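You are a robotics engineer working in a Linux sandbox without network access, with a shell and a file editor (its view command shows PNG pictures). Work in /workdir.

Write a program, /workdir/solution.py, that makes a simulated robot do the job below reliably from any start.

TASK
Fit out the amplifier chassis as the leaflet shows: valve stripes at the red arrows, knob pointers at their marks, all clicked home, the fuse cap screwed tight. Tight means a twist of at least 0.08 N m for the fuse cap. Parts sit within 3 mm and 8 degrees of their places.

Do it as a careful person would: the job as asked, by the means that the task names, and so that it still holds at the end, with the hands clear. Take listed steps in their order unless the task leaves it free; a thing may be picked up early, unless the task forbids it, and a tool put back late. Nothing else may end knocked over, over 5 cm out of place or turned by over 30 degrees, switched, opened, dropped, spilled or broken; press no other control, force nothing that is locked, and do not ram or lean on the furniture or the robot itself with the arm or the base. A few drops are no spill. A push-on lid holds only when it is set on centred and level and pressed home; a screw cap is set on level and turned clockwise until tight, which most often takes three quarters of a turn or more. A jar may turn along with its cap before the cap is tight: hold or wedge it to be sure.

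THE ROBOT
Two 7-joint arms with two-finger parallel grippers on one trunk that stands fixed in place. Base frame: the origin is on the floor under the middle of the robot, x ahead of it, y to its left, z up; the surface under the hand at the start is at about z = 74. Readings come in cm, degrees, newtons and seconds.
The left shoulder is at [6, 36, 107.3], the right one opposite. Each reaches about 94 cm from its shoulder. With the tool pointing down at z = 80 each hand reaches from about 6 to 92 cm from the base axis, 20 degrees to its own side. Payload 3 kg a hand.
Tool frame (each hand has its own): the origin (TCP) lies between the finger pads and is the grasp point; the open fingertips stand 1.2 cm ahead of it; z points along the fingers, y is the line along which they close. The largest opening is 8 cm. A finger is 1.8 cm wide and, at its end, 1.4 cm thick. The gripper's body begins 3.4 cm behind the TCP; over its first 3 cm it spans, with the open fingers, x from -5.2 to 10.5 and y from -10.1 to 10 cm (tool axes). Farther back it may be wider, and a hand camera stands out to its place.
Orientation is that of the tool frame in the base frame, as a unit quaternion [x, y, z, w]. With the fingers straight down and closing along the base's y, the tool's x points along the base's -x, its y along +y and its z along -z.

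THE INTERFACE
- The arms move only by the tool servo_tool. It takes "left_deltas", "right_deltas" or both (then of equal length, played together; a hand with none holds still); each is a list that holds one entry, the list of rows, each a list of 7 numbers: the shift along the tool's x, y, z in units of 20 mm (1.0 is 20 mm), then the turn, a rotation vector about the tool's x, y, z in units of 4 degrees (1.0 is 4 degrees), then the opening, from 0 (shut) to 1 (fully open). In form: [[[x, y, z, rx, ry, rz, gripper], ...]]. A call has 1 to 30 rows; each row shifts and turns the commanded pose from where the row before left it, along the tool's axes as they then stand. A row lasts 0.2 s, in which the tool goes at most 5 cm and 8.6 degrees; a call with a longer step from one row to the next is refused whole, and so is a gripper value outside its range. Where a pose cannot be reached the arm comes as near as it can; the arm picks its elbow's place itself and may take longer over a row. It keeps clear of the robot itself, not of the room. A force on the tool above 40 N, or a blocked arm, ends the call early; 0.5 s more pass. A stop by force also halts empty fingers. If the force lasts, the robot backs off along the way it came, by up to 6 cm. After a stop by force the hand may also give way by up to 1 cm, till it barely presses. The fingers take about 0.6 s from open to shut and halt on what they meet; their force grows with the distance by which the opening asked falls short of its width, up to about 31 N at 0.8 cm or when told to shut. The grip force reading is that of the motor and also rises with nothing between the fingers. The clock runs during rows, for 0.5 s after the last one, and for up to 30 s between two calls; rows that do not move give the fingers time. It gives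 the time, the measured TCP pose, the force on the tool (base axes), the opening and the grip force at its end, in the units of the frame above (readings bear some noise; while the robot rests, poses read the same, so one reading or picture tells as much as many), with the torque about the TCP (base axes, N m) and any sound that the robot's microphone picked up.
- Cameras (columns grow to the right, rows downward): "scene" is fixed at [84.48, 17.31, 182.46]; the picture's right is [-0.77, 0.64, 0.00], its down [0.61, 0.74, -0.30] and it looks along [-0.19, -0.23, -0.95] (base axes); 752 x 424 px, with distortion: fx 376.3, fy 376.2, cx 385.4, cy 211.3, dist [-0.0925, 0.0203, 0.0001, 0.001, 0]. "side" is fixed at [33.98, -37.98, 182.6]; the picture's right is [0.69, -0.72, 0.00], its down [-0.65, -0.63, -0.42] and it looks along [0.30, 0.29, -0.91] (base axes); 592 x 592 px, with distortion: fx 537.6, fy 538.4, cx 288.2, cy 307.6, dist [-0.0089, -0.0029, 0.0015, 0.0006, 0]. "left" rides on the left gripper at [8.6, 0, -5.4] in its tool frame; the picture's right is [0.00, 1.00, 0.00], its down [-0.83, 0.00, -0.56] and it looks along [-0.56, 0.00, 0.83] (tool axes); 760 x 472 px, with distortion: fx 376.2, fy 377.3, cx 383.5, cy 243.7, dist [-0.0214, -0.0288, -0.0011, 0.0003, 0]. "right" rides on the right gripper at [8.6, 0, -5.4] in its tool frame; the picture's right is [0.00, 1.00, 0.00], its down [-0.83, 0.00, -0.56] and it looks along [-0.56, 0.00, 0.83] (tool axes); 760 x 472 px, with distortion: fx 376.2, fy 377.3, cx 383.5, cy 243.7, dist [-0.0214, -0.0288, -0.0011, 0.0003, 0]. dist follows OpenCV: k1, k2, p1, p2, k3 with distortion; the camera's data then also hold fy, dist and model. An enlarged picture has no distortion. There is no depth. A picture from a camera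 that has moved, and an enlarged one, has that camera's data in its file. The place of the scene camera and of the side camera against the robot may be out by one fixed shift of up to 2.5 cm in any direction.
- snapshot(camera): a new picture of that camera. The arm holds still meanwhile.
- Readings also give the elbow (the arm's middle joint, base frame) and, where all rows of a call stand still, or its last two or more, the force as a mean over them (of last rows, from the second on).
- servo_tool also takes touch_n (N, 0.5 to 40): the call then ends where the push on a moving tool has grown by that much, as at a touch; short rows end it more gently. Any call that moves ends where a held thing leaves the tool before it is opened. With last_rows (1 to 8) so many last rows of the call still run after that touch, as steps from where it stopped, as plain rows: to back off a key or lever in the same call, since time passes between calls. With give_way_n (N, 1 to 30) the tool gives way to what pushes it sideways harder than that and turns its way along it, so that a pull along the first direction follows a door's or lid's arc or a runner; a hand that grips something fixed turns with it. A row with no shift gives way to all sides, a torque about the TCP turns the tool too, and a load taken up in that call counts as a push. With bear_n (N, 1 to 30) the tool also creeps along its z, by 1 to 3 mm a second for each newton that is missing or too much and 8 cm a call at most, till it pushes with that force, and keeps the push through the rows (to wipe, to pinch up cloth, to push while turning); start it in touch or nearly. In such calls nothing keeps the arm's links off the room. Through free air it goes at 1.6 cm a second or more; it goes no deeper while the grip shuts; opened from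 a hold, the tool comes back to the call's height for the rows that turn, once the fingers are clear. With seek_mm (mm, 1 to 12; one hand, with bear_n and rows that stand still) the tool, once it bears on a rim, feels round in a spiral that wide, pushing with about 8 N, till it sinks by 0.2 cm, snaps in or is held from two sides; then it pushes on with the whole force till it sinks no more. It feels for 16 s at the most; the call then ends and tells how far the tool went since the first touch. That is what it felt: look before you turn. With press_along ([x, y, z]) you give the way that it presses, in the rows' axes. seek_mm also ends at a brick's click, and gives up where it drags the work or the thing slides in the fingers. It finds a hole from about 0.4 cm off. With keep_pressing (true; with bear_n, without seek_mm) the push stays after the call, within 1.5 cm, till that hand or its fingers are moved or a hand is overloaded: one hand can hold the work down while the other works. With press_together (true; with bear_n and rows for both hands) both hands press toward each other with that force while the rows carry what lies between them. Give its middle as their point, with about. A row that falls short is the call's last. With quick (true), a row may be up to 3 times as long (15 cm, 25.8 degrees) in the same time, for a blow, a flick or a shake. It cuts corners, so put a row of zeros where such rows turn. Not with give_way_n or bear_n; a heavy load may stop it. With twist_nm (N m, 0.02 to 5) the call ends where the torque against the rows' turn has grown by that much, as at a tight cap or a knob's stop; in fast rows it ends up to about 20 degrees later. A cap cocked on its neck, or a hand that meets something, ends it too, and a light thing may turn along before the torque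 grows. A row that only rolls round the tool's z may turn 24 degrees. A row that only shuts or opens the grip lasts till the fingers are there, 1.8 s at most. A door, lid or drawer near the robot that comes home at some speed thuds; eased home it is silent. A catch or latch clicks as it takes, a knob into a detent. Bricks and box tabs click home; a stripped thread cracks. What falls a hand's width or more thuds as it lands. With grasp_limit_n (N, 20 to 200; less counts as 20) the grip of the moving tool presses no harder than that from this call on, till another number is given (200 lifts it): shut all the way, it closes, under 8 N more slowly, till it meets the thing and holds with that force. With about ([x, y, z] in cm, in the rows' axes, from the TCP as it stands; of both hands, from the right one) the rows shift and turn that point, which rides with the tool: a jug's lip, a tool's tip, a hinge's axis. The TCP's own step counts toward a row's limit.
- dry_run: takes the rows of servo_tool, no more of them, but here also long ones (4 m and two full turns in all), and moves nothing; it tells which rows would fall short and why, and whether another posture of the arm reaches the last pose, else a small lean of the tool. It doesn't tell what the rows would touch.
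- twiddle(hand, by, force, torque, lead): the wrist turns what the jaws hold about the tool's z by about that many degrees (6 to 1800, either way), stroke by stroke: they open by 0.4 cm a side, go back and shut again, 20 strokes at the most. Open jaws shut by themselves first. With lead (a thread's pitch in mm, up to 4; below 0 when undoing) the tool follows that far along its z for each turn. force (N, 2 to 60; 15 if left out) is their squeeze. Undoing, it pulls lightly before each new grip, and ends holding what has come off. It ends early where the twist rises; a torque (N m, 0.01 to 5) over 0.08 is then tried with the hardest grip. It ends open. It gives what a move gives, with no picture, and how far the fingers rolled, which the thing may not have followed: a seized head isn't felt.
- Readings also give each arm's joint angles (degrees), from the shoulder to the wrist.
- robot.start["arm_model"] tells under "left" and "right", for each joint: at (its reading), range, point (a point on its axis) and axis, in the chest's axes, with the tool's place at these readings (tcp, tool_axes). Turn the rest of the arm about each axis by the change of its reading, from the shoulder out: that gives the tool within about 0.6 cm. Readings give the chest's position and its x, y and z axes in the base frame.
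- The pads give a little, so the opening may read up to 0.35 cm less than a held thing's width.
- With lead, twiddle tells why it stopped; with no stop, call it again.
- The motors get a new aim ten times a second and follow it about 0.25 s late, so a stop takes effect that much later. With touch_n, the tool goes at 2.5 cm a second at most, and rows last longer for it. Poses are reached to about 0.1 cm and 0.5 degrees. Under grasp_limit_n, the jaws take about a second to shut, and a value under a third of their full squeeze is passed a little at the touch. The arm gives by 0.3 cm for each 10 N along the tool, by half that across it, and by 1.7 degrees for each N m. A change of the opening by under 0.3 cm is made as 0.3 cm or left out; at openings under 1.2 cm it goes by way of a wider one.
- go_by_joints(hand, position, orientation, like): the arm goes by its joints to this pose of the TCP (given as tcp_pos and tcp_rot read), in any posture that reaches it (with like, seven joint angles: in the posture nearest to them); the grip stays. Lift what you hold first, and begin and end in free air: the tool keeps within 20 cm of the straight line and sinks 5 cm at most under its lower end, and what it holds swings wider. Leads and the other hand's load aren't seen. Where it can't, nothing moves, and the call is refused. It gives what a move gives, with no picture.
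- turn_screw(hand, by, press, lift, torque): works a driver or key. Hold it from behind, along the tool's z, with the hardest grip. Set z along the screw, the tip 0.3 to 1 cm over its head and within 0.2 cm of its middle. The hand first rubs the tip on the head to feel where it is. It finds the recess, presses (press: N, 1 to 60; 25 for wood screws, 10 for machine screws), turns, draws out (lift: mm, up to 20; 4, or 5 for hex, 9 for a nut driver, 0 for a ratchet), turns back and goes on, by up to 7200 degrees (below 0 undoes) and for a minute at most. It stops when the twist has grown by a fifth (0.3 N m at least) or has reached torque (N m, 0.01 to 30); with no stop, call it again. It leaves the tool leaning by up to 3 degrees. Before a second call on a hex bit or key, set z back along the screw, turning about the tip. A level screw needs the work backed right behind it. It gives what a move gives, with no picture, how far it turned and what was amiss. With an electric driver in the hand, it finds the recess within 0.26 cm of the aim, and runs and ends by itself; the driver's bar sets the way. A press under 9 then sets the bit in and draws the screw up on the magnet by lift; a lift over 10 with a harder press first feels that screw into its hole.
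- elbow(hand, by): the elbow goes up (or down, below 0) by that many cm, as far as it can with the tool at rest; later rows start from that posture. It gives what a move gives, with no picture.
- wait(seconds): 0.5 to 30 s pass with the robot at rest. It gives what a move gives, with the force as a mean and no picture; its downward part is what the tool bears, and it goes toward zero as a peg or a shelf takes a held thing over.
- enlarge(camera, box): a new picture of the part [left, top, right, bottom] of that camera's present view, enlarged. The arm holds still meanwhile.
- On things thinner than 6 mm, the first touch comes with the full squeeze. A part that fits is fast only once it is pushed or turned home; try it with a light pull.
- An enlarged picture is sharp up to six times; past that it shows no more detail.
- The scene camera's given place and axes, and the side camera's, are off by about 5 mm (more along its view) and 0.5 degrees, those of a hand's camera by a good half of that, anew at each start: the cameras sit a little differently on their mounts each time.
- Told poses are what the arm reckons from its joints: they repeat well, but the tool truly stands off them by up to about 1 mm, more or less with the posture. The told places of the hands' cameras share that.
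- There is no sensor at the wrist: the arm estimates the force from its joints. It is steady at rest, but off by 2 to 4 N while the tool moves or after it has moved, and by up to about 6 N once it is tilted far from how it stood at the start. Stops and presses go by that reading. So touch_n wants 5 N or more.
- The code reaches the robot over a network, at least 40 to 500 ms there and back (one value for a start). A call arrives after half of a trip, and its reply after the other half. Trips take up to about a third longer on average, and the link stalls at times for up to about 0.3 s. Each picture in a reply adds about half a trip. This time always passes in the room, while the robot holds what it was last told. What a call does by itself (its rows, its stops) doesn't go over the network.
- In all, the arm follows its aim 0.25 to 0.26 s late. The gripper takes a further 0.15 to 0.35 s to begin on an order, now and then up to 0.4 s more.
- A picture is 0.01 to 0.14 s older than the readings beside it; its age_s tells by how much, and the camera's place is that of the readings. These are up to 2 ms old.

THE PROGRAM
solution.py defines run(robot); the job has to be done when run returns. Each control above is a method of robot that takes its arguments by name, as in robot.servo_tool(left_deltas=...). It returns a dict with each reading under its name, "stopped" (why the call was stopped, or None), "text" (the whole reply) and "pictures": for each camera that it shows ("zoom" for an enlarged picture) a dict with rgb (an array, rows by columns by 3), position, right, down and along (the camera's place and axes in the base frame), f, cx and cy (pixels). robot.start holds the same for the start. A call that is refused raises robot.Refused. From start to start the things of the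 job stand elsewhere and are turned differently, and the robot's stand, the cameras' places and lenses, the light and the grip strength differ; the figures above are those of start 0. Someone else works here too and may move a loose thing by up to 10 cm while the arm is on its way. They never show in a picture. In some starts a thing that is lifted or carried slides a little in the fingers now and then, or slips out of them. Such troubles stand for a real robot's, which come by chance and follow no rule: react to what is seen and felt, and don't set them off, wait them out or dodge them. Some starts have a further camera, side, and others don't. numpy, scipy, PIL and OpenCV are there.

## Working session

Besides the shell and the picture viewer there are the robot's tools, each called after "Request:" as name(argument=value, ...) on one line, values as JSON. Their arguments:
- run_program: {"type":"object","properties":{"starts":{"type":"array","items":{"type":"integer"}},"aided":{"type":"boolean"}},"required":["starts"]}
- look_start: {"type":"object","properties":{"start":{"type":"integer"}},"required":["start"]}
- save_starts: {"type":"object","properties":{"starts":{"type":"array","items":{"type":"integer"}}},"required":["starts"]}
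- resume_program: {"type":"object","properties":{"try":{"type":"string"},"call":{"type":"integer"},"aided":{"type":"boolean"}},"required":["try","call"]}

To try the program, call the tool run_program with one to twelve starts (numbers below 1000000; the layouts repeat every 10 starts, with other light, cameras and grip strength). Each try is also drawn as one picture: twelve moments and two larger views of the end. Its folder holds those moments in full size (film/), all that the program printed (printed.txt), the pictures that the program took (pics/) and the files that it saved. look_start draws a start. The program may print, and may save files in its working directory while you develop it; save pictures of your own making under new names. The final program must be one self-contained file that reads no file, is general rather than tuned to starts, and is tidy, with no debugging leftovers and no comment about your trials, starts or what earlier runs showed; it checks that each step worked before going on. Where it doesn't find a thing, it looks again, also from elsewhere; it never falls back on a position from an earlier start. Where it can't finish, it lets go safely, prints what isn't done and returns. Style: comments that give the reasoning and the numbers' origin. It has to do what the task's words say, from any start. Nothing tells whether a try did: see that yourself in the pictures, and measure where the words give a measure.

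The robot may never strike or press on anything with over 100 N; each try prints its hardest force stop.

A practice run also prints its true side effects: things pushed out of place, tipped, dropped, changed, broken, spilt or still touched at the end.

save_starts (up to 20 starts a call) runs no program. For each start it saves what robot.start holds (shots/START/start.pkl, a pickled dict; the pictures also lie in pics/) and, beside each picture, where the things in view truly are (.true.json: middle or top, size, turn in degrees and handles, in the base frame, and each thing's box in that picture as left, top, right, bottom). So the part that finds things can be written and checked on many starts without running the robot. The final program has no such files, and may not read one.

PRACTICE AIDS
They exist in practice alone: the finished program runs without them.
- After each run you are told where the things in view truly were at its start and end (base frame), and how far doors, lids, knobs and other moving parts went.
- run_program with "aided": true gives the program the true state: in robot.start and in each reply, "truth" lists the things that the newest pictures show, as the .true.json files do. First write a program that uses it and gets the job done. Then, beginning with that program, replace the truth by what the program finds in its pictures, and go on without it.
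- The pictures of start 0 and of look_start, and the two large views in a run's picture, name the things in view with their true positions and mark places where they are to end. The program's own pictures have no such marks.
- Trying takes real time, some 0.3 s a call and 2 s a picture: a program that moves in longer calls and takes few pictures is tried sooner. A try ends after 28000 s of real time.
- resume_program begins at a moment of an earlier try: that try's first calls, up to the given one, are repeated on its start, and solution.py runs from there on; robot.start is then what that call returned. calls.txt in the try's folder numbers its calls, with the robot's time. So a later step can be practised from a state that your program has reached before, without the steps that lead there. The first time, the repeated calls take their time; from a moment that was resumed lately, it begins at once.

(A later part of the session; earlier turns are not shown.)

Request:
run_program(starts=[130,131,132,133,134], aided=false)

```text
start 130: the program ran to its end; ended at 2549 s after 931 calls; force stops 0; side effects: none; picture: runs/043_start130/film.png
truly, at the start (base frame, cm): amplifier chassis middle [66.5, -1.0, 80.1], turned -90.0 degrees; glass fuse middle [66.0, -40.0, 76.4], turned -90.0 degrees; small valve middle [66.0, 36.0, 78.1], turned -90.0 degrees; screening can middle [71.1, -24.3, 76.2], turned 157.0 degrees; small valve middle [66.0, 29.0, 78.1], turned -90.0 degrees; screening can middle [76.5, -31.0, 78.0], turned -90.0 degrees; small valve middle [70.2, 23.6, 75.8], turned 166.0 degrees; screening can middle [78.9, -23.8, 76.2], turned 80.0 degrees; output valve middle [75.0, 29.0, 79.7], turned -65.0 degrees; output valve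 middle [79.9, 22.2, 76.3], turned -140.0 degrees; rectifier valve middle [75.0, 36.0, 78.9], turned -55.0 degrees; filter capacitor middle [66.5, -24.5, 77.7], turned -90.0 degrees; filter capacitor middle [40.0, -26.4, 75.8], turned 17.0 degrees; red pointer knob middle [53.6, -35.0, 75.7], turned -40.0 degrees; blue pointer knob middle [51.7, 22.4, 75.7], turned 109.0 degrees; green pointer knob middle [53.7, 38.5, 75.7], turned 49.0 degrees
truly, at the end (base frame, cm): amplifier chassis middle [66.5, -1.0, 80.1], turned -90.0 degrees; glass fuse middle [58.8, -14.5, 81.0], turned -130.0 degrees; small valve middle [64.6, 5.5, 82.5], turned -180.0 degrees; screening can middle [64.7, -0.5, 82.7], turned 127.0 degrees; small valve middle [64.6, 11.5, 82.5], turned -163.0 degrees; screening can middle [64.7, 11.5, 82.7], turned 20.0 degrees; small valve middle [64.7, -0.5, 82.4], turned -21.0 degrees; screening can middle [64.7, 5.5, 82.7], turned 120.0 degrees; output valve middle [72.0, 11.5, 84.3], turned -90.0 degrees; output valve middle [72.0, 5.0, 84.3], turned -90.0 degrees; rectifier valve middle [72.0, -1.5, 83.5], turned -90.0 degrees; filter capacitor middle [64.6, -6.8, 82.3], turned -160.0 degrees; filter capacitor middle [64.6, -13.4, 82.3], turned -12.0 degrees; red pointer knob middle [59.2, 12.0, 80.6], turned -89.0 degrees; blue pointer knob middle [59.2, 6.7, 80.6], turned -90.0 degrees; green pointer knob middle [59.2, 1.4, 80.6], turned -90.0 degrees
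Trouble: the output valve slipped out of the fingers.
Trouble: the small valve slipped out of the fingers.
Trouble: the fuse cap slipped out of the fingers.
Trouble: the fuse cap isn't where it was.

start 131: the program ran to its end; ended at 2506 s after 887 calls; force stops 0; side effects: none; picture: runs/043_start131/film.png
truly, at the start (base frame, cm): amplifier chassis middle [66.5, -11.0, 80.1], turned -90.0 degrees; glass fuse middle [66.0, -50.0, 76.4], turned -90.0 degrees; small valve middle [66.0, 26.0, 78.1], turned -90.0 degrees; screening can middle [80.2, -33.0, 76.2], turned 49.0 degrees; small valve middle [66.0, 19.0, 78.1], turned -90.0 degrees; screening can middle [74.3, -39.2, 76.2], turned -29.0 degrees; small valve middle [62.8, 8.8, 76.8], turned 30.0 degrees; screening can middle [76.5, -48.0, 78.0], turned -90.0 degrees; output valve middle [75.0, 19.0, 79.7], turned -65.0 degrees; output valve middle [66.7, 13.8, 77.5], turned 85.0 degrees; rectifier valve middle [75.0, 26.0, 78.9], turned -55.0 degrees; filter capacitor middle [52.2, -33.2, 76.5], turned 101.0 degrees; filter capacitor middle [65.3, -37.2, 76.6], turned 27.0 degrees; red pointer knob middle [47.0, -40.4, 74.9], turned 179.0 degrees; blue pointer knob middle [51.6, 12.9, 75.7], turned 89.0 degrees; green pointer knob middle [50.7, 28.6, 75.7], turned -121.0 degrees
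truly, at the end (base frame, cm): amplifier chassis middle [66.5, -11.0, 80.1], turned -90.0 degrees; glass fuse middle [58.9, -24.5, 81.0], turned -90.0 degrees; small valve middle [64.7, -4.5, 82.4], turned 52.0 degrees; screening can middle [64.7, -10.5, 82.7], turned -36.0 degrees; small valve middle [64.6, 1.5, 82.5], turned -109.0 degrees; screening can middle [64.7, -4.5, 82.7], turned 148.0 degrees; small valve middle [64.7, -10.5, 82.5], turned 78.0 degrees; screening can middle [64.7, 1.5, 82.7], turned -118.0 degrees; output valve middle [72.0, 1.5, 84.3], turned -90.0 degrees; output valve middle [72.1, -5.0, 84.3], turned -91.0 degrees; rectifier valve middle [72.0, -11.4, 83.5], turned -91.0 degrees; filter capacitor middle [64.6, -23.4, 82.3], turned 31.0 degrees; filter capacitor middle [64.7, -16.8, 82.3], turned -51.0 degrees; red pointer knob middle [59.2, 2.0, 80.6], turned -89.0 degrees; blue pointer knob middle [59.2, -3.3, 80.6], turned -90.0 degrees; green pointer knob middle [59.2, -8.6, 80.6], turned -90.0 degrees
Trouble: the yellow knob isn't where it was.

start 132: the program ran to its end; ended at 2478 s after 872 calls; force stops 0; side effects: none; picture: runs/043_start132/film.png
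truly, at the start (base frame, cm): amplifier chassis middle [71.5, -1.0, 80.1], turned -90.0 degrees; glass fuse middle [71.0, -40.0, 76.4], turned -90.0 degrees; small valve middle [71.0, 36.0, 78.1], turned -90.0 degrees; screening can middle [75.6, -28.9, 76.2], turned 172.0 degrees; small valve middle [71.0, 29.0, 78.1], turned -90.0 degrees; screening can middle [85.4, -28.3, 76.2], turned 10.0 degrees; small valve middle [62.7, 24.9, 75.8], turned 131.0 degrees; screening can middle [81.5, -38.0, 78.0], turned -90.0 degrees; output valve middle [80.0, 29.0, 79.7], turned -65.0 degrees; output valve middle [71.8, 21.6, 77.5], turned 107.0 degrees; rectifier valve middle [80.0, 36.0, 78.9], turned -55.0 degrees; filter capacitor middle [52.3, -21.1, 75.7], turned 121.0 degrees; filter capacitor middle [66.6, -21.2, 76.6], turned 93.0 degrees; red pointer knob middle [53.3, -33.5, 75.1], turned 96.0 degrees; blue pointer knob middle [56.3, 19.8, 75.7], turned 50.0 degrees; green pointer knob middle [60.7, 33.8, 75.7], turned 27.0 degrees
truly, at the end (base frame, cm): amplifier chassis middle [71.5, -1.0, 80.1], turned -90.0 degrees; glass fuse middle [63.9, -14.5, 81.0], turned 89.0 degrees; small valve middle [69.6, 11.5, 82.5], turned 171.0 degrees; screening can middle [69.7, 5.5, 82.7], turned -62.0 degrees; small valve middle [69.6, 5.5, 82.4], turned 50.0 degrees; screening can middle [69.7, -0.5, 82.7], turned 69.0 degrees; small valve middle [69.6, -0.5, 82.5], turned -178.0 degrees; screening can middle [69.7, 11.5, 82.7], turned -71.0 degrees; output valve middle [77.0, 11.5, 84.3], turned -91.0 degrees; output valve middle [77.0, 5.0, 84.3], turned -90.0 degrees; rectifier valve middle [77.0, -1.5, 83.5], turned -90.0 degrees; filter capacitor middle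 [69.6, -6.8, 82.3], turned 25.0 degrees; filter capacitor middle [69.6, -13.4, 82.3], turned 12.0 degrees; red pointer knob middle [64.2, 12.0, 80.6], turned -89.0 degrees; blue pointer knob middle [64.2, 6.7, 80.6], turned -90.0 degrees; green pointer knob middle [64.2, 1.4, 80.6], turned -90.0 degrees
Trouble: the green knob isn't where it was.

start 133: the program ran to its end; ended at 2547 s after 869 calls; force stops 0; side effects: none; picture: runs/043_start133/film.png
truly, at the start (base frame, cm): amplifier chassis middle [76.5, -1.0, 80.1], turned -90.0 degrees; glass fuse middle [76.0, -40.0, 76.4], turned -90.0 degrees; small valve middle [76.0, 36.0, 78.1], turned -90.0 degrees; screening can middle [80.9, -26.2, 76.2], turned -21.0 degrees; small valve middle [76.0, 29.0, 78.1], turned -90.0 degrees; screening can middle [86.5, -31.0, 78.0], turned -90.0 degrees; small valve middle [80.2, 24.5, 75.8], turned 89.0 degrees; screening can middle [86.5, -38.0, 78.0], turned -90.0 degrees; output valve middle [85.0, 29.0, 79.7], turned -65.0 degrees; output valve middle [89.8, 23.1, 76.3], turned -87.0 degrees; rectifier valve middle [85.0, 36.0, 78.9], turned -55.0 degrees; filter capacitor middle [73.3, -23.5, 76.5], turned 49.0 degrees; filter capacitor middle [67.4, -24.1, 76.5], turned -5.0 degrees; red pointer knob middle [68.9, -36.7, 75.7], turned 161.0 degrees; blue pointer knob middle [67.0, 22.0, 75.7], turned -115.0 degrees; green pointer knob middle [65.3, 39.3, 75.7], turned -107.0 degrees
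truly, at the end (base frame, cm): amplifier chassis middle [76.5, -1.0, 80.1], turned -90.0 degrees; glass fuse middle [68.9, -14.5, 81.0], turned -79.0 degrees; small valve middle [74.6, 5.5, 82.5], turned -140.0 degrees; screening can middle [80.9, -26.6, 76.1], turned -90.0 degrees; small valve middle [74.7, 11.5, 82.4], turned -90.0 degrees; screening can middle [74.7, 5.5, 82.7], turned -60.0 degrees; small valve middle [80.1, 21.4, 75.8], turned -172.0 degrees; screening can middle [74.7, 11.5, 82.7], turned -100.0 degrees; output valve middle [82.0, 11.5, 84.3], turned -91.0 degrees; output valve middle [82.0, 5.0, 84.3], turned -90.0 degrees; rectifier valve middle [82.0, -1.5, 83.5], turned -90.0 degrees; filter capacitor middle [74.6, -6.8, 82.3], turned 13.0 degrees; filter capacitor middle [74.6, -13.4, 82.3], turned 149.0 degrees; red pointer knob middle [69.2, 12.0, 80.6], turned -90.0 degrees; blue pointer knob middle [69.2, 6.7, 80.6], turned -90.0 degrees; green pointer knob middle [69.1, 1.3, 80.6], turned -92.0 degrees
Trouble: the small valve has moved.
Trouble: the small valve or something next to it is in the fingers' way.
Trouble: the small valve can't be taken.
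Trouble: the small valve can't be taken.
Trouble: the small valve can't be taken.
Not done: step 6, the small valve.
Not done: step 9, the screening can.

start 134: the program ran to its end; ended at 2347 s after 791 calls; force stops 0; side effects: none; picture: runs/043_start134/film.png
truly, at the start (base frame, cm): amplifier chassis middle [76.5, -11.0, 80.1], turned -90.0 degrees; glass fuse middle [76.0, -50.0, 76.4], turned -90.0 degrees; small valve middle [76.0, 26.0, 78.1], turned -90.0 degrees; screening can middle [87.6, -36.7, 76.2], turned -55.0 degrees; small valve middle [76.0, 19.0, 78.1], turned -90.0 degrees; screening can middle [82.8, -37.3, 76.2], turned -9.0 degrees; small valve middle [76.0, 12.0, 78.1], turned -90.0 degrees; screening can middle [86.5, -48.0, 78.0], turned -90.0 degrees; output valve middle [85.0, 19.0, 79.7], turned -65.0 degrees; output valve middle [85.0, 12.0, 79.7], turned -110.0 degrees; rectifier valve middle [85.0, 26.0, 78.9], turned -55.0 degrees; filter capacitor middle [73.7, -35.6, 76.6], turned 57.0 degrees; filter capacitor middle [76.5, -42.0, 77.7], turned -90.0 degrees; red pointer knob middle [61.1, -44.8, 75.7], turned 143.0 degrees; blue pointer knob middle [53.0, 13.7, 74.9], turned 166.0 degrees; green pointer knob middle [59.5, 26.2, 75.3], turned 151.0 degrees
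truly, at the end (base frame, cm): amplifier chassis middle [76.5, -11.0, 80.1], turned -90.0 degrees; glass fuse middle [68.9, -24.5, 81.0], turned -91.0 degrees; small valve middle [74.7, -4.5, 82.4], turned 40.0 degrees; screening can middle [74.7, -10.5, 82.7], turned 125.0 degrees; small valve middle [74.7, 1.5, 82.4], turned -180.0 degrees; screening can middle [74.7, -4.5, 82.7], turned 57.0 degrees; small valve middle [74.6, -10.5, 82.5], turned 20.0 degrees; screening can middle [74.7, 1.5, 82.7], turned -107.0 degrees; output valve middle [82.0, 1.5, 84.3], turned -91.0 degrees; output valve middle [82.0, -5.0, 84.3], turned -92.0 degrees; rectifier valve middle [82.0, -11.5, 83.5], turned -90.0 degrees; filter capacitor middle [74.6, -23.4, 82.3], turned 136.0 degrees; filter capacitor middle [74.6, -16.9, 82.3], turned -90.0 degrees; red pointer knob middle [69.2, 2.0, 80.6], turned -89.0 degrees; blue pointer knob middle [69.2, -3.3, 80.6], turned -90.0 degrees; green pointer knob middle [69.2, -8.6, 80.6], turned -90.0 degrees
```

View /workdir/runs/043_start133/film.png

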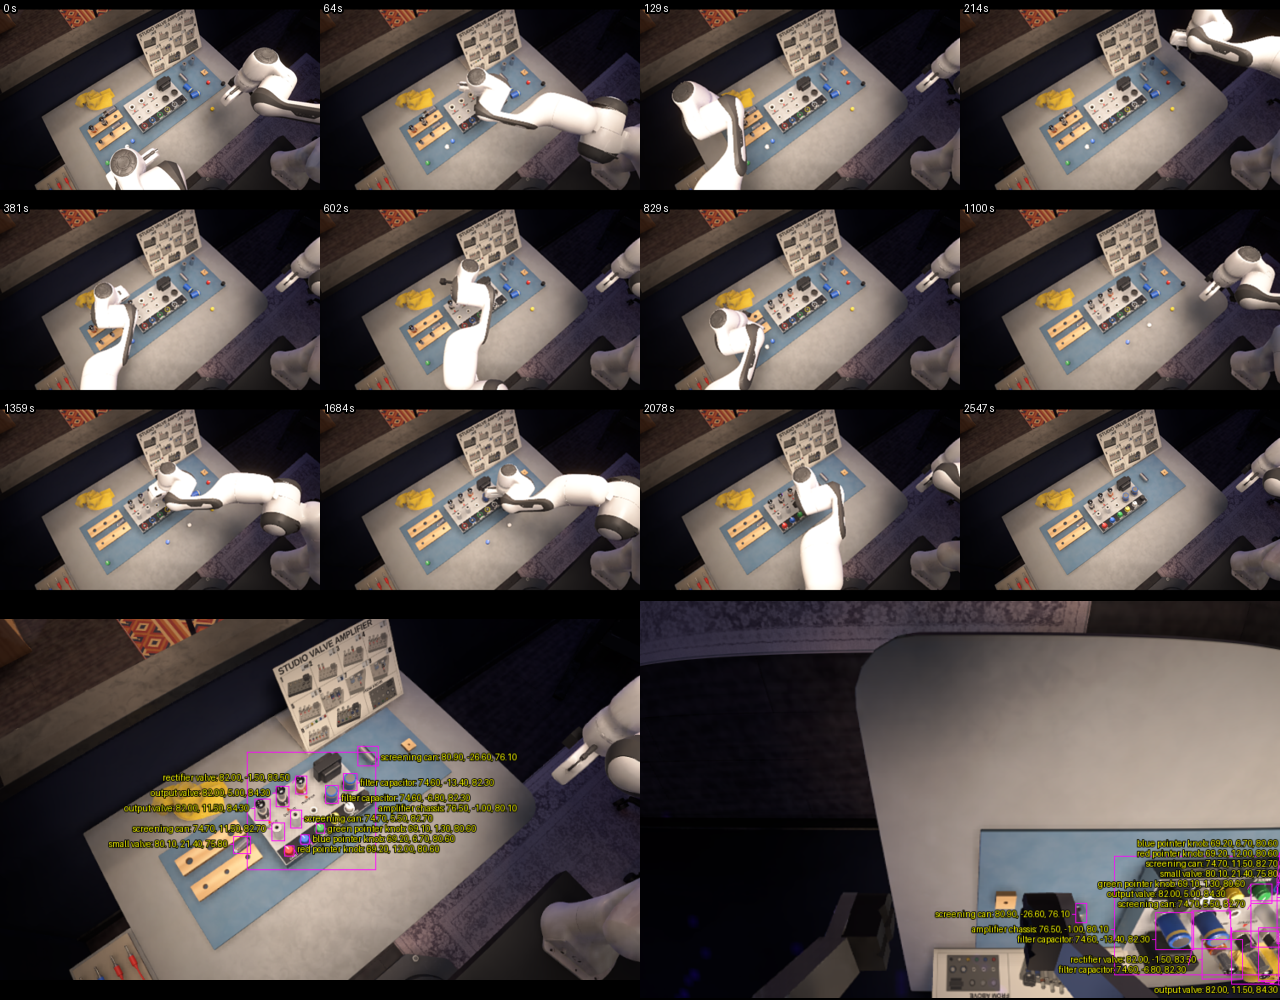

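```bash
cd /workdir && cat src/60_plan.py && ls runs/043_start133 runs/043_start133/film && ls runs/043_start133/pics | wc -l
```

```text
# ---------------------------------------------------------------------------------------------
# Planning.  The hand comes to each part and leaves it straight up and down, so a height map of
# the bench tells which poses are free.
# ---------------------------------------------------------------------------------------------

SPINS = np.arange(0.0, 360.0, 10.0)
MARGINS = (0.12, 0.5, 0.9, 1.4, 2.0)                # room kept around things, from tight to ample
CRAMP = np.array([np.inf, 6.0, 2.5, 1.0, 0.0])      # the cost of having none, the least, ... of that room
DETOUR = 8.0                                        # the cost of putting a part down on the way
AWKWARD = 10.0                                      # the cost from which it may pay to make room before taking a part
SHOVE = 6                                           # how far a part is pushed along before it is looked at again
EASY = np.array([52.0, 0.0, 74.0])                  # a point that both hands reach in nearly any pose


@dataclass
class Grasps:
    """All the ways to take a kind of part."""
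    poses: np.ndarray        # of the tool in the part's frame, by spin about its axis and by grasp
    widths: np.ndarray
    openings: np.ndarray     # of the fingers as they come and go
    costs: np.ndarray
    risks: np.ndarray        # costs for each cm that the part is carried


@lru_cache(maxsize=None)
def grasps_of(kind):
    """The fingers close across the part, pitched from its top (0) to its foot (180), or on its ends."""
    found = []
    pitches = np.r_[np.arange(0.0, 61.0, 7.5), np.arange(75.0, 166.0, 15.0), 127.5, 142.5]
    for pitch, station in itertools.product(np.r_[pitches, -pitches[1:], 180.0], kind.stations):
        if abs(pitch) > 90.0 and kind.topsy:
            station = kind.length - station
        low, high, radius = next(stretch for stretch in kind.body if station < stretch[1])
        line_of_touch = np.arange(low, min(high, kind.length - 0.5 * bool(kind.shape.dome)), 0.05)
        axes = turn([0.0, pitch, 0.0]) @ DOWN
        cos, sin = np.abs(heading(pitch)[:2])
        # The bite is how far the axis passes ahead of the TCP.  For a lying part it follows from
        # how far the pad's leading corner (0.95 aside, 1.2 ahead) may dig past the axis.  The
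        # fingertips are rounded: with hardly any dig they hold a thick part but ride up a thin one.
        digs = np.array([radius - 0.2, 0.3] + [0.08, -0.1] * bool(cos < 0.01 and radius > 1.3) if sin > 0.4 else [])
        for bite in np.unique(np.r_[0.0, 0.5, 1.2 - (digs - 0.95 * cos) / max(sin, 0.4)].clip(0.0).round(2)):
            tcp = station * UP - bite * axes[:, 2]
            x, _, z = ((np.outer(line_of_touch, UP) - tcp) @ axes).T
            touch = 0.05 * np.sum((np.abs(x) < 0.95) & (z > -0.7) & (z < (1.35 if cos < 0.01 else 1.25)))
            dig = (1.2 - bite) * sin + 0.95 * cos
            if touch >= min(0.7, 1.2 * radius):
                cost = 2.5 * max(1.9 - touch, 0.0) + 12.0 * max(0.6 - dig, 0.0) + 0.4 * bite
                # At the limit of reach it takes finer steps, of spin and along it, to get at a lying part.
                shallow = dig < 0.31 and sin > 0.8 and station > kind.length / 2 > 3.5
                steps = grid([0.0, 3.3, 6.7] if dig < 0.1 else [0.0], [0.0, -0.33, -0.67] if shallow else [0.0])
                found += [(frame(yawed(spin)) @ frame(axes, tcp + (shift - kind.length / 2) * UP), 2 * radius, cost, 0.04 + max(0.3 - dig, 0.0))
                          for spin, shift in steps]
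    if 3.0 < kind.length < 7.0 and kind.radius > 0.5:
        # Taken by its ends it still holds when the pads come somewhat askew or off its middle.
        ways = [(skew, roll, 0.0) for skew in (0.0, 10.0, -10.0, 18.0, -18.0) for roll in (0.0, 6.0, -6.0)]
        ways += [(skew, 0.0, aside) for skew in (0.0, 7.0, -7.0) for aside in (0.45, -0.45)]
        for side, (skew, roll, aside), bite in itertools.product((90.0, -90.0), ways, (0.3, 0.6)):
            axes = turn([0.0, 90.0, 0.0]) @ DOWN @ yawed(side + skew) @ turn([roll, 0.0, 0.0])
            cost = 4.0 + bite + 0.03 * skew ** 2 + 0.2 * abs(roll) + 4.0 * abs(aside)
            found.append((frame(axes, axes @ [aside, 0.0, -bite]), kind.length, cost, 0.04))
    poses, widths, costs, risks = (np.array(column * 2) for column in zip(*found))
    snug = np.arange(len(poses)) >= len(found)  # each grasp with 1 cm to spare on each side, and with 0.4
    return Grasps(frame(yawed(SPINS))[:, None] @ poses, widths, np.minimum(widths + np.where(snug, 0.8, 2.0), 8.0), costs + 1.5 * snug, risks)


class Room:
    """The free space over the bench, with one part left out: the one that is to be moved."""

    def __init__(self, bench, *without):
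        self.bench, self.heights = bench, np.maximum(bench.fixed, bench.supports(fittings=True))
        for part in bench.parts:
            if part not in without:
                raise_over(self.heights, part.kind, part.pose)
        things = (self.heights > bench.ground + 0.05).astype(np.float32)
        discs = [cv2.getStructuringElement(cv2.MORPH_ELLIPSE, (2 * round(margin / CELL) + 1,) * 2) for margin in MARGINS]
        self.grown = np.dstack([cv2.dilate(self.heights + 0.4 * (margin - 0.2) * things, disc) + 0.04 for margin, disc in zip(MARGINS, discs)])
        # If nothing else will do, a fingertip may come down until it touches a holder.
        self.grown[..., 0] -= 0.25 * np.any([np.abs(self.grown[..., 0] - pose[2, 3]) < 0.1 for _, pose in bench.holders], axis=0)

    def admits(self, kind, pose):
        """Whether a part can be pushed to this pose.  It may brush a wall, which then guides it."""
        core = kind.hull(pose @ np.diag([0.6, 0.6, 1.0, 1.0]))
        return np.all(self.heights[cells_of(core)] < core[:, 2])

    def cramp(self, points, rank, itself):
        """How many of the margins each set of points keeps; the body's rank is one above the fingers'."""
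        cells, z = cells_of(points), points[..., 2]
        room = np.min(z[..., None] - self.grown[..., rank:rank + 4][cells], axis=-2)
        return np.sum(room > rank * np.array([0.1, 0.4, 0.7, 1.0]), axis=-1) * np.all(itself[cells] < z - 0.4 * rank, axis=-1)

    def costs(self, arms, tools, openings, kind=None, pose=None):
        """For each arm the cost of each pose of the tool, around a part of some kind at some pose."""
        itself = np.zeros(MAP_SIZE, np.float32)
        if kind:
            raise_over(itself, kind, pose)
        shape, openings = tools.shape[:-2], np.broadcast_to(openings, tools.shape[:-2]).ravel()
        tools = tools.reshape(-1, 4, 4).astype(np.float32)
        lean, roll = angle_between(axis_of(tools), -UP), np.abs(angle_between(tools[:, :3, 1], UP) - 90.0)
        live = np.flatnonzero((lean < 61.0) & (roll < 31.0))
        kept = self.cramp(carry(tools[live], fingers(openings[live]).astype(np.float32)), 0, itself)
        live, kept = live[kept > 0], kept[kept > 0]
        kept = np.minimum(kept, self.cramp(carry(tools[live], BODY.astype(np.float32)), 1, itself))
        live, kept = live[kept > 0], kept[kept > 0]
        costs = np.full((len(arms), len(tools)), np.inf)
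        for row, arm in zip(costs, arms) if len(live) else ():
            strain, wrist = arm.posture(tools[live])
            strain = np.maximum(strain, arm.posture(shifted(tools[live], 7.0 * UP))[0])
            row[live] = CRAMP[np.minimum(kept, self.cramp(wrist, 1, itself))] + 3.0 * strain + (lean[live] / 30.0) ** 2 + (roll[live] / 10.0) ** 2
        return costs.reshape((len(arms),) + shape)

    def table(self, arms, kind, pose):
        """The costs by arm, spin and grasp for taking a part at a pose, or for leaving it there."""
        grasps = grasps_of(kind)
        tools = pose @ grasps.poses
        costs = self.costs(arms, tools, grasps.openings, kind, pose) + grasps.costs / 2
        for failure in self.bench.failures:  # what went wrong once is likely to do so again
            unlike = norm(place_of(tools) - place_of(failure)) + angle_between(axis_of(tools), axis_of(failure)) / 10.0
            costs += DETOUR * np.exp(-unlike ** 2) * dot(tools[..., :3, 1], failure[:3, 1]) ** 8
        return costs

    def shortfall(self, arm, tools, load=True):
        """By how much each pose of the tool lies too low for a passage with what the hand holds."""
        points = np.r_[fingers(arm.opening), fingers(max(arm.aperture, arm.opening)), BODY]
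        if arm.load and load:
            points = np.r_[points, arm.load.kind.hull(arm.hold)]
        points = np.concatenate([carry(tools, points), arm.posture(tools)[1]], axis=-2)
        return (self.grown[..., -1][cells_of(points)] + 1.0 - points[..., 2]).max(-1)

    def hidden(self, points, eyes):
        """For each eye the share of these points that something hides from it."""
        rays = points[:, None] + unit(eyes[:, None] - points)[:, :, None] * np.arange(1.0, 14.0)[:, None]
        return np.mean(np.any(rays[..., 2] < self.heights[cells_of(rays)], axis=-1), axis=-1)

    def route(self, arm, goal):
        """Straight up, across as low as is safe (a part that slips then falls least), and straight down."""
        direct = arm.between(arm.tool, goal, 1.0)
        needed = direct[:, 2, 3] + self.shortfall(arm, direct).clip(0.0)
        needed = ndimage.maximum_filter1d(needed, 7)  # the arm lags and so cuts corners
        ridge = np.minimum(np.maximum.accumulate(needed), np.maximum.accumulate(needed[::-1])[::-1])
        ridge = np.max(ridge[:, None] - 0.7 * np.abs(np.subtract.outer(*[np.arange(len(ridge))] * 2)), axis=0)
        across = shifted(direct, np.outer(ridge - direct[:, 2, 3], UP))
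        across = across[np.unique(np.r_[0:len(across):2, len(across) - 1])]
        return np.concatenate([arm.between(direct[0], across[0], 2.0), across, arm.between(across[-1], goal, 2.0)])

    def open_spots(self, places, shunned=None):
        """Open spots on the bare, level table or mat: near these places, and where both arms reach well.

        They lie out of a hand's way from a shunned place.
        """
        bench, anchors = self.bench, [*places, *(EASY + [0.0, y, 0.0] for y in (0.0, 20.0, -20.0))]
        free = CELL * cv2.distanceTransform(((self.heights < bench.ground + 0.05) & bench.bare).astype(np.uint8), cv2.DIST_L2, 3)
        level = cv2.morphologyEx(bench.ground, cv2.MORPH_GRADIENT, np.ones((25, 25))) == 0
        cells = np.argwhere((level & (free > 4.0))[:cells_of(EASY + 28.0)[0]])  # farther out a hand has to lean to reach
        spots = np.c_[CORNER + CELL * cells, bench.ground[tuple(cells.T)]]
        merit, chosen = np.minimum(free[tuple(cells.T)], 11.0), []
        if shunned is not None:
            merit = merit - 40.0 * (norm(spots - shunned) < 16.0)
        for anchor in anchors if len(spots) else ():
            chosen.append(spots[np.argmax(merit - 0.35 * norm((spots - anchor)[:, :2]))])
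            merit = merit - 20.0 * (norm(spots - chosen[-1]) < 5.0)
        return chosen

    def rest_for(self, arm):
        """The best pose in which an arm can leave what it holds, as it holds it; None if there is none."""
        kind, pose = arm.load.kind, arm.tool @ arm.hold
        along, goals = axis_of(pose), []
        ways = [(unit(along * [1, 1, 0] + 1e-6), kind.radius), (UP, kind.length / 2)] + [(-UP, kind.length / 2)] * kind.topsy
        for spot, (axis, height) in itertools.product(self.open_spots([place_of(pose)] * 2), ways):
            goals.append(frame(turn(swing(along, axis)) @ pose[:3, :3], spot + height * UP))
        choices = []
        for goal in goals:
            spun = frame(yawed(SPINS) @ goal[:3, :3], place_of(goal))
            costs = self.costs([arm], spun @ np.linalg.inv(arm.hold), min(arm.opening + 2.0, 8.0))[0]
            choices.append((costs.min() + 0.1 * norm(place_of(goal) - place_of(pose)), spun[costs.argmin()]))
        cost, goal = min(choices, key=lambda choice: choice[0], default=(np.inf, None))
        return goal if np.isfinite(cost) else None


@dataclass
class Move:
    """An arm takes a part with the tool at one pose and lets go of it with the tool at another."""
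    cost: float
    arm: Arm
    pose: np.ndarray         # of the part at the end
    start: np.ndarray
    end: np.ndarray
    width: float             # 0 where the shut fingers only push the part along
    opening: float
    seat: Seat = None        # None where the part is only put down


class Planner:
    """Finds the next move that brings a part nearer to its seat."""

    def __init__(self, bench, arms, part, seat, *ignored):
        self.arms, self.part, self.kind, self.seat = arms, part, part.kind, seat
        self.room, self.grasps = Room(bench, part, *ignored), grasps_of(part.kind)
        self.pose, self.shunned = part.pose, None
        if part.tilt > 45.0:  # spin its frame so that some grasps come from straight above
            self.pose = part.pose @ frame(yawed(bearing(part.pose[2, :3])))
        self.keyed = bool(self.kind.mark) and part.marked and part.tilt <= 45.0
        self.taking = self.room.table(arms, self.kind, self.pose)

    def effort(self):
        """A rough cost, for choosing among parts of one kind."""
        return self.taking.min() + DETOUR * (self.part.tilt > 6.0)

    @cached_property
    def seating(self):
        pose = self.seat.pose(self.room.bench.chassis)
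        costs = self.room.table(self.arms, self.kind, pose)
        eyes = place_of(pose @ self.grasps.poses @ self.arms[0].lens) + 2.5 * UP  # the camera should see the part on its way in
        costs += 5.0 * self.room.hidden(carry(pose, [self.kind.length / 2 * UP]), eyes.reshape(-1, 3)).reshape(costs.shape[1:])
        lean = angle_between(axis_of(self.grasps.poses[0]), -UP)
        if self.kind is FUSE_CAP:  # it is screwed on about the tool's own axis, to and fro by 50 degrees
            return ndimage.maximum_filter1d(np.where(lean < 1.0, costs, np.inf), 11, axis=1, mode="wrap")
        return costs + (lean / 12.0) ** 2

    @cached_property
    def spots(self):
        return self.room.open_spots([self.part.place, place_of(self.seat.pose(self.room.bench.chassis))], self.shunned)

    @cached_property
    def stands(self):
        """The part upright on each open spot, with the costs there."""
        poses = [frame(place=spot + self.kind.length / 2 * UP) for spot in self.spots if self.kind.stands]
        return [(pose, self.room.table(self.arms, self.kind, pose)) for pose in poses]

    def move(self, pose, leaving, later, seat=None):
        """The best move to a pose.  later: the cost of the rest, for each spin that the part may get there."""
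        spins = range(len(SPINS)) if np.ndim(later) else [0]
        going = self.taking + self.grasps.risks * norm(place_of(pose) - self.part.place)
        totals = np.array([going + np.roll(leaving, -k, axis=1) + np.ravel(later)[k] for k in spins], np.float32)
        k, arm, spin, grasp = np.unravel_index(totals.argmin(), totals.shape)
        start, end = self.pose @ self.grasps.poses[spin, grasp], pose @ self.grasps.poses[(spin + k) % len(SPINS), grasp]
        return Move(totals.min(), self.arms[arm], end @ np.linalg.inv(start) @ self.part.pose, start, end,
                    self.grasps.widths[grasp], self.grasps.openings[grasp], seat)

    def home(self):
        """Straight to the seat.  A part that lies or leans is not known well enough for that."""
        if self.part.tilt > 6.0 and self.kind.stands or self.kind.mark and not self.keyed:
            return []
        return [self.move(self.seat.pose(self.room.bench.chassis), self.seating, 0.0 if self.keyed else np.zeros(len(SPINS)), self.seat)]

    def upright(self):
        """To stand on an open spot from which either arm can take it to the seat."""
        moves = []
        for pose, costs in self.stands:
            later = np.array([np.min(np.roll(costs, -k, axis=1) + self.seating) for k in range(len(SPINS))])
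            later = later if self.keyed else np.full(len(SPINS), later.min())
            moves.append(self.move(pose, costs, DETOUR + later + 0.04 * norm(place_of(pose) - place_of(self.seat.pose(self.room.bench.chassis)))))
        return moves

    def lying(self):
        """To lie on an open spot, turned so that it can be stood up from there."""
        onward = np.min([costs.min(1) for _, costs in self.stands] or [self.seating.min(1)], axis=0)
        moves = []
        for spot, along in itertools.product(self.spots[::2], heading(np.arange(0.0, 360.0, 45.0))):
            pose = frame(np.transpose([UP, np.cross(along, UP), along]), spot + self.kind.radius * UP)
            costs = self.room.table(self.arms, self.kind, pose)
            later = np.min(costs.min(1) + onward)
            if self.part.tilt > 135.0:  # off its head it may go to any lie, and be turned from there
                later = min(later, 4 * DETOUR + costs.min())
            moves.append(self.move(pose, costs, np.full(len(SPINS), 2 * DETOUR + 5.0 + later)))
        for spot in self.spots if self.part.tilt > 135.0 else ():  # or, as it stands, to where the hand has more room to lean
            pose = frame(DOWN, spot + self.kind.length / 2 * UP)
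            if norm(spot - self.part.place) > 8.0:
                moves.append(self.move(pose, self.room.table(self.arms, self.kind, pose), np.full(len(SPINS), 10 * DETOUR + norm(spot - EASY))))
        return moves

    def shove(self):
        """For a lying part: the best push along itself or along a wall, towards where it is easier to take, or None."""
        best, axis = None, axis_of(self.pose)
        spin, *lean, aside = grid([0, 90, 180, 270], *[np.arange(-30, 31, 5)] * 2, np.linspace(-1.0, 1.0, 5)).T
        aside = aside * np.where(spin % 180 == 0, 1.0, 0.5)  # the shut fingers are 2.8 by 1.8 cm
        square = wrap(4 * (bearing(self.room.bench.chassis[:3, 0]) - bearing(axis))) / 4  # the racks stand square to the chassis
        for skew, end in grid([0.0, square] if abs(square) < 25.0 else [0.0], [1, -1]) if abs(axis[2]) < 0.2 else ():
            along = heading(bearing(-end * axis) + skew)
            # The fingertips come down to 0.3 cm under its axis, with 0.7 cm to spare behind it.
            tips = self.part.place + end * self.kind.length / 2 * axis - 0.3 * UP
            axes = turn(np.c_[(*lean, 0.0 * spin)]) @ yawed(bearing(along) + spin) @ DOWN
            tools = frame(axes, tips) @ frame(place=aside[:, None] * heading(90.0 + spin) - 1.2 * UP)
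            skin = carry(tools, fingers(0.0)) - tips
            tools = shifted(tools, np.outer(-0.7 - np.where(skin[..., 2] < self.kind.radius + 0.3, skin @ along, 0.0).max(1), along))
            costs, takings = self.room.costs(self.arms, tools, 0.0, self.kind, self.pose), []
            for way in range(1, 22):
                if way <= SHOVE:
                    costs = np.maximum(costs, self.room.costs(self.arms, shifted(tools, (way + 0.7) * along), 0.0))
                totals = costs / 2 + 2.0 * np.abs(aside) + 0.4 * way + 0.2 * abs(skew)
                pose = shifted(self.pose, way * along)
                if totals.min() >= (best.cost if best else np.inf) or way > 2 and not self.room.admits(self.kind, pose):
                    break
                # It ends a little off its aim, so the places 1 cm short of that and beyond it count too.
                takings.append(self.room.table(self.arms, self.kind, pose).min())
                cost = totals.min() + np.mean(np.minimum(takings[-3:], 4 * AWKWARD))
                if way > 2 and np.isfinite(takings[-2]) and cost < (best.cost if best else np.inf):
                    (arm, k), step = np.unravel_index(totals.argmin(), totals.shape), min(way - 1, SHOVE) * along
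                    best = Move(cost, self.arms[arm], shifted(self.part.pose, step), tools[k], shifted(tools[k], step + 0.7 * along), 0.0, 0.0)
        return best

    def away_from(self, place):
        self.shunned = place
        return self.best(self.upright, self.lying)

    def best(self, *stages):
        """The cheapest move, or None.  Detours are only worked out where they may pay."""
        moves = []
        for rank, stage in enumerate(stages or (self.home, self.upright, self.lying)):
            if np.isfinite(self.taking.min()) and all(move.cost > rank * DETOUR + self.taking.min() + 4.0 for move in moves):
                moves += [move for move in stage() if np.isfinite(move.cost)]
        return min(moves, key=lambda move: move.cost, default=None)
runs/043_start133:
calls.txt
film
film.png
pics
printed.txt
solution.py

runs/043_start133/film:
00_0s.png
01_64s.png
02_129s.png
03_214s.png
04_381s.png
05_602s.png
06_829s.png
07_1100s.png
08_1359s.png
09_1684s.png
10_2078s.png
11_2547s.png
554
```

```bash
cd /workdir && cat dev/timeline.py | head -50; cat dev/replay.py; cat dev/show.py; cat dev/devtail.py; cat dev/mkresume.py
```

```text
"""timeline.py run a b : where each zoom between these calls aims (hit on z=77) and how wide it is"""
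exec(open('/workdir/dev/runpics.py').read())
run=sys.argv[1]; Z=zooms(run); T={int(l.split()[0]):l.split()[1] for l in open(f'/workdir/runs/{run}/calls.txt')}
for n in Z:
    if int(sys.argv[2])<=n<=int(sys.argv[3]):
        c=json.load(open(Z[n][:-3]+'json')); R=np.array([c['right'],c['down'],c['along']]); d=np.array([(380-c['cx'])/c['f'],(236-c['cy'])/c['f'],1])@R
        p=np.array(c['position']); t=(77-p[2])/d[2]; print(f"{n}@{float(T[n]):.0f}:({(p+t*d)[0]:.0f},{(p+t*d)[1]:.0f})w{760*t/c['f']:.0f}",end=' ')
print()
"""offline replay of a run's set-up and first survey from its pictures"""
exec(open('/workdir/dev/runpics.py').read())
np.set_printoptions(precision=2,suppress=True,linewidth=200)
LENS=frame(np.transpose([[0,1,0],[-0.829,0,-0.5592],[-0.5592,0,0.829]]),[8.6,0,-5.4])
def mkview(p,arm,z=76.5,opening=8.0):
    told=frame(np.transpose([p[k] for k in ('right','down','along')]),p['position']); arm.tool=told@np.linalg.inv(LENS)
    d=told[:3,:3]@[(380-p['cx'])/p['f'],(236-p['cy'])/p['f'],1]; target=place_of(told)+(z-told[2,3])/d[2]*d
    v=View(p,arm,target); v.target=target
    for finger in np.split(fingers(opening+0.1),2): v.hide(carry(v.tool,finger*[1.15,1,1]+0.1*UP))
    return v
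def replay(run,x,y):
    Z=zooms(run); ns=sorted(Z); arms=[FakeArm('left'),FakeArm('right')]
    for a in arms: a.load=None
    bench=Bench(frame(place=[x,y,79.3]))
    cal=[mkview(pic(Z[n]),arms[k//4],79.3) for k,n in enumerate(ns[1:9])]
    for v in cal: bench.mask(v)
    bench.move_chassis(calibrate(cal,bench.chassis,arms,0.002))
    views,wide=[],[]
    for k,n in enumerate(ns[9:39]):
        p=pic(Z[n]); side=mkview(pic(Z[ns[9+15*(k//15)+1]]),arms[0]).target[1]<y
        v=mkview(p,arms[int(side)],75.5); v.n=n; (wide if k%15==14 else views).append(v)
    bench.find_furniture(views+wide)
    return bench,arms,views,Z
def describe(bench,views=None):
    for p in bench.parts: print('  ',p.kind.name,p.place,f'tilt {p.tilt:.0f}/{bearing(axis_of(p.pose)):.0f}',getattr(p,'score',''))
if __name__=='__main__' and len(sys.argv)>3:
    bench,arms,views,Z=replay(sys.argv[1],float(sys.argv[2]),float(sys.argv[3]))
    _claim=Bench.claim
    def claim(self,views,wanted,guesses,least):
        print('claim',least,{k.name:[(place_of(p).round(1).tolist(),round(float(s),2)) for p,s in zip(g,agreement(views,k.shape,g))] for k,g in guesses.items() if k is CAN and k in wanted})
        r=_claim(self,views,wanted,guesses,least); print('  ->',[p.kind.name for p in r]); return r
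    Bench.claim=claim
    t=time.time(); bench.find_anew([v.copy() for v in views],place_of(bench.chassis)+[-4,0,0],(27,55)); print(time.time()-t); describe(bench)
    print(bench.leaflet)
"""show.py run cols scale n n n ... : montage of the zooms at these calls (or o-files by name)"""
exec(open('/workdir/dev/runpics.py').read())
run,cols,sc=sys.argv[1],int(sys.argv[2]),float(sys.argv[3]); Z=zooms(run); ims=[];L=[]
for a in sys.argv[4:]:
    if '-' in a: fs=[(n,Z[n]) for n in Z if int(a.split('-')[0])<=n<=int(a.split('-')[1])]
    elif a[0]=='o': fs=[(a,f) for f in sorted(glob.glob(f'/workdir/runs/{run}/o{int(a[1:]):04d}_*.jpg'))]
    else: fs=[(a,Z[int(a)])]
    for n,f in fs: ims.append(cv2.resize(cv2.imread(f),None,fx=sc,fy=sc,interpolation=cv2.INTER_AREA)); L.append(str(n))
cv2.imwrite('/workdir/pics/a.png',mont(ims,cols,L))


# ================= DEV =================
import time, pickle, traceback, os
np.set_printoptions(precision=2, suppress=True, linewidth=220)
import builtins
def print(*a, **k):
    with open('log.txt', 'a') as f: builtins.print(*a, file=f)
    if str(a[0]).startswith(('Trouble', 'Not done', 'RESULT', 'Traceback', 'ABORT', 'SEAT')): builtins.print(*a)
class Spy:
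    def __init__(s, robot): s.r = robot; s.start = robot.start; s.Refused = robot.Refused; s.n = 0; s.clock = 0; s.truth = robot.start.get('truth')
    def __getattr__(s, name):
        f = getattr(s.r, name)
        def call(**kw):
            r = f(**kw); s.n += 1; s.clock = r.get('clock', s.clock); s.truth = r.get('truth') or s.truth
            if name not in ('enlarge', 'snapshot'):
                side = kw.get('hand') or ('left' if 'left_deltas' in kw else 'right')
                extra = [l[:200] for l in r['text'].split('\n') if l and not l.startswith(('stops so far', 'left_', 'right_', 'chest', 'clock', 'left joints', 'right joints'))]
                how = {k: v for k, v in kw.items() if 'deltas' not in k and k != 'press_along'}
                if extra or how or VERBOSE: print(f'    #{s.n} t={s.clock:.0f} {side[0]} {how or ""} p={r[side + "_tcp_pos"]} F={r[side + "_ft_force"]} o={r[side + "_opening"]} g={r[side + "_grip_force"]}', *extra, flush=True)
            return r
        return call
VERBOSE = False
SPY = None
def desc(pose): return f'{place_of(pose)} tilt {angle_between(axis_of(pose), UP):.1f}/{bearing(axis_of(pose)):.0f} spin {bearing(pose[:3, 0]):.1f}'
def wrap_method(cls, name, before=None, after=None):
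    f = getattr(cls, name) if cls else globals()[name]
    def g(*a, **k):
        if before: before(*a, **k)
        r = f(*a, **k)
        if after: after(r, *a, **k)
        return r
    setattr(cls, name, g) if cls else globals().__setitem__(name, g)
def overlay(v, items, name):
    im = np.ascontiguousarray((255 * (v.rgb[:, :, ::-1] / 255.) ** 0.8).astype(np.uint8)); im[v.clear == 0] = im[v.clear == 0] * 0.6
    for shape, pose, c in items:
        X, T, w = v.outline(shape, pose[None])
        for u in v.project(X[0][w[0] > 0]):
            if abs(u).max() < 3000: cv2.circle(im, (int(u[0] * 16), int(u[1] * 16)), 22, c, -1, cv2.LINE_AA, 4)
    cv2.imwrite(f'o{SPY.n:04d}_{name}.jpg', im)
def near_truth(place):
    t = min(SPY.truth or [], key=lambda t: norm(place - t['centre']), default=None)
    return f"| truth {t['name']} {t['centre']} tilt {t.get('tilt')} yaw {t.get('yaw')}" if t and norm(place - t['centre']) < 2 else ''
LAST = {}
def _pic(v, arm, *a): LAST['view'] = v; LAST.setdefault('views', []).append(v); del LAST['views'][:-7]
wrap_method(Arm, 'picture', after=_pic)
def keep(v, name, **more):
    pickle.dump(dict(side=v.arm.side, tool=v.tool, mount=v.arm.mount, white=v.arm.white, told=v.told, f=v.f, centre=v.centre, scale=v.scale, opening=v.arm.opening, n=SPY.n, truth=SPY.truth, **more), open(f'k{SPY.n:04d}_{name}.pkl', 'wb'))
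def _held(pose, view, kind, guess):
    sc = agreement([view], kind.shape, pose[None])[0]
    d = np.linalg.inv(view.tool) @ pose; g = np.linalg.inv(view.tool) @ guess
    print(f'  held #{SPY.n} score {sc:.2f} shift {place_of(d) - place_of(g)} spin {wrap(bearing((np.linalg.inv(guess) @ pose)[:3, 0])):.1f} at {place_of(pose)}', near_truth(place_of(pose)))
    overlay(view, [(kind.shape, guess, (0, 0, 255)), (kind.shape, pose, (0, 255, 0))], 'held')
    keep(view, 'held', kind=kind.name, guess=guess)
wrap_method(None, 'fit_held', after=_held)
def _sight(pose, view, ch):
    wire = CHASSIS.wire[view.shows(carry(ch, CHASSIS.wire[:, :3]))]
    print(f'  chassis #{SPY.n} n {len(wire)}', None if pose is None else (place_of(pose) - place_of(ch), round(float(agreement([view], Flat([wire]), pose[None])[0]), 2) if len(wire) else 0))
    if pose is None: overlay(view, [(CHASSIS, ch, (0, 0, 255))], 'chassis')
wrap_method(None, 'sight_chassis', after=_sight)
wrap_method(Scout, 'set_up', after=lambda r, job: print(f'  set up #{SPY.n} {desc(job.bench.chassis)}', [place_of(a.mount) for a in job.arms], [np.degrees(Rotation.from_matrix(a.mount[:3, :3]).as_rotvec()) for a in job.arms]))
wrap_method(Scout, 'locate', lambda job, *a: print(f'  locate #{SPY.n} from {desc(job.bench.chassis)}'), lambda r, job, *a: print(f'  located #{SPY.n} {desc(job.bench.chassis)}', near_truth(place_of(job.bench.chassis) + 0.8 * UP)))
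def _study0(job, part, views=()): LAST['n'] = SPY.n; LAST['pose'] = part.pose; LAST['k'] = LAST['views'][-1] if LAST.get('views') else None; LAST['given'] = list(views)
def _study(r, job, part, views=()):
    V = LAST['views']; V = LAST['given'] + V[(V.index(LAST['k']) + 1 if LAST['k'] in V else 0):]
    sc, fl = agreement(V, part.kind.shape, np.array([part.pose, part.pose @ frame(turn([180.0, 0, 0]))]))
    print(f'  study #{LAST["n"]}-{SPY.n} {part.kind.name} views {len(V)} score {sc:.2f}{f"/{fl:.2f}" if part.kind.topsy else ""} {desc(part.pose)} marked {part.marked} moved {part.place - place_of(LAST["pose"])}',
          f'off seat {part.place - place_of(part.seat.pose(job.bench.chassis))}' if part.seat else '', near_truth(part.place))
    if sc < 0.6:
        for i, v in enumerate(V): overlay(v, [(part.kind.shape, part.pose, (0, 255, 0))], f'study{i}')
wrap_method(Scout, 'study', _study0, _study)
def _appr(job, part, m):
    lean = lambda T: angle_between(axis_of(T), -UP)
    print(f'  move #{SPY.n} {m.arm.side} cost {m.cost:.1f} lean {lean(m.start):.0f}/{lean(m.end):.0f} w {m.width:.1f} op {m.opening:.1f} from {place_of(m.start)} to {place_of(m.end)}', 'SEAT' if m.seat else '')
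wrap_method(Job, 'approach', _appr, lambda *a: _ref(*a))
wrap_method(Job, 'shove', _appr)
_bf = best_fit
def best_fit(views, shape, guesses, prior, reaches, tolerance=0.12):
    r = _bf(views, shape, guesses, prior, reaches, tolerance)
    if shape is CHASSIS_OUTLINE: print(f'  outline #{SPY.n} score {r[1]:.2f} {desc(r[0])}')
    if reaches == (0.3, 0.2, 0.12) and len(views) == 1:
        print(f'  hover #{SPY.n} score {r[1]:.2f} shift {place_of(r[0]) - place_of(guesses[0])}')
        if r[1] < 0.6: overlay(views[0], [(shape, r[0], (0, 255, 0))], 'hover')
    return r
wrap_method(None, 'pointer_skew', after=lambda r, view, kind, pose: view.arm.load and print(f'  pointer #{SPY.n} skew', r and round(r, 1)))
class Abort(Exception): pass
def _fitted(r, job, seat):
    LAST['job'] = job
    if not job.is_done(seat):
        LAST['failed'] = LAST.get('failed', 0) + 1; print('SEAT FAILED', SEATS.index(seat))
        if LAST['failed'] > ABORT[0]: raise Abort
def _rec(job, m):
    LAST['job'] = job; LAST['troubles'] = LAST.get('troubles', 0) + 1
    if LAST['troubles'] > ABORT[1] or time.time() - T0 > ABORT[2]: raise Abort
ABORT = [1, 14, 4200]
wrap_method(Job, 'recover', _rec)
def dump_bench(b, name): pickle.dump((b.chassis, [(p.kind.name, p.pose) for p in b.parts], b.ground, b.fixed, b.bare, [(HOLDERS.index(h), p) for h, p in b.holders], b.leaflet), open(name, "wb"))
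wrap_method(Job, "recover", lambda job, m: isinstance(m, Stuck) and dump_bench(job.bench, f"world_{SPY.n}.pkl"))
def dump_job(job, seat):
    import zlib
    b = job.bench
    st = (b.chassis, [(p.kind.name, p.pose, SEATS.index(p.seat) if p.seat else None, p.fast, p.marked) for p in b.parts], b.ground, b.fixed, b.bare,
          [(HOLDERS.index(h), p) for h, p in b.holders], b.leaflet, [(a.mount, a.white, a.aperture) for a in job.arms], b.failures)
    open(f's{SPY.n:04d}_{SEATS.index(seat)}.z', 'wb').write(zlib.compress(pickle.dumps(st)))
wrap_method(Job, 'advance', dump_job)
wrap_method(Arm, 'unwind', lambda arm: print(f'  unwind #{SPY.n} {arm.side}', arm.reply[arm.side + '_joint angles']))
def _press(r, job, arm, tool, seat): print(f'  press #{SPY.n} ok {arm.load.fast} above {arm.tool[2, 3] - tool[2, 3]:.2f} off {(place_of(arm.tool) - place_of(tool))[:2]}')
wrap_method(Job, 'press', after=_press)
def _ref(r, job, part, m):
    print(f'  gripped #{SPY.n} o={m.arm.opening} hold {place_of(m.arm.hold)}')
wrap_method(Job, 'fit', lambda job, seat: job.is_done(seat) or print(f'=== {SEATS.index(seat)} {seat.kind.name} #{SPY.n} t={SPY.clock:.0f} real={time.time() - T0:.0f}', flush=True),
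            _fitted)
def _anew(r, b, *a):
    print(f'found {len(b.parts)} #{SPY.n} t={SPY.clock:.0f} real={time.time() - T0:.0f} chassis {desc(b.chassis)} holders {len(b.holders)}')
    for p in b.parts:
        if not p.seat: print('     ', p.kind.name, desc(p.pose), near_truth(p.place))
wrap_method(Bench, 'find_anew', after=_anew)
RESULT = []
_run = run
def run(robot):
    global SPY, T0
    SPY, T0 = Spy(robot), time.time()
    try: (globals().get('experiment') or _run)(SPY)
    except Abort: print('ABORTED')
    except Exception: print(traceback.format_exc())
    job = LAST.get('job')
    print('RESULT', job and ''.join('+' if job.is_done(s) else '-' for s in SEATS), 'troubles', LAST.get('troubles', 0), f't={SPY.clock:.0f} real={time.time() - T0:.0f} calls={SPY.n}')
"""mkresume.py START STATE.z experiment.py : an experiment file that restores the job's state first"""
import sys,pickle,base64,zlib,numpy as np
s=pickle.load(open(f'/workdir/shots/{sys.argv[1]}/start.pkl','rb'))
s['pictures']={k:{**{a:b for a,b in v.items() if a!='rgb'},'rgb':np.zeros_like(v['rgb'])} for k,v in s['pictures'].items() if k in('left','right')}
blob=base64.b64encode(zlib.compress(pickle.dumps((s,open(sys.argv[2],'rb').read())))).decode()
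open('/workdir/dev/x_resumed.py','w').write(f'''

def restore(robot):
    import base64, zlib
    start, state = pickle.loads(zlib.decompress(base64.b64decode("{blob}")))
    robot.start = start
    job = LAST['job'] = Job(robot)
    chassis, parts, ground, fixed, bare, holders, leaflet, arms, failures = pickle.loads(zlib.decompress(state))
    b = job.bench = Bench(chassis)
    kinds = {{s.kind.name: s.kind for s in SEATS}}
    b.parts = [Part(kinds[n], p, None if k is None else SEATS[k], f, m) for n, p, k, f, m in parts]
    b.ground, b.fixed, b.bare, b.holders, b.leaflet, b.failures = ground, fixed, bare, [(HOLDERS[k], p) for k, p in holders], leaflet, failures
    reply = robot.wait(seconds=0.5)
    for arm, (mount, white, aperture) in zip(job.arms, arms):
        arm.mount, arm.white, arm.aperture, arm.reply = mount, white, aperture, reply
    return job
'''+open(sys.argv[3]).read())
```

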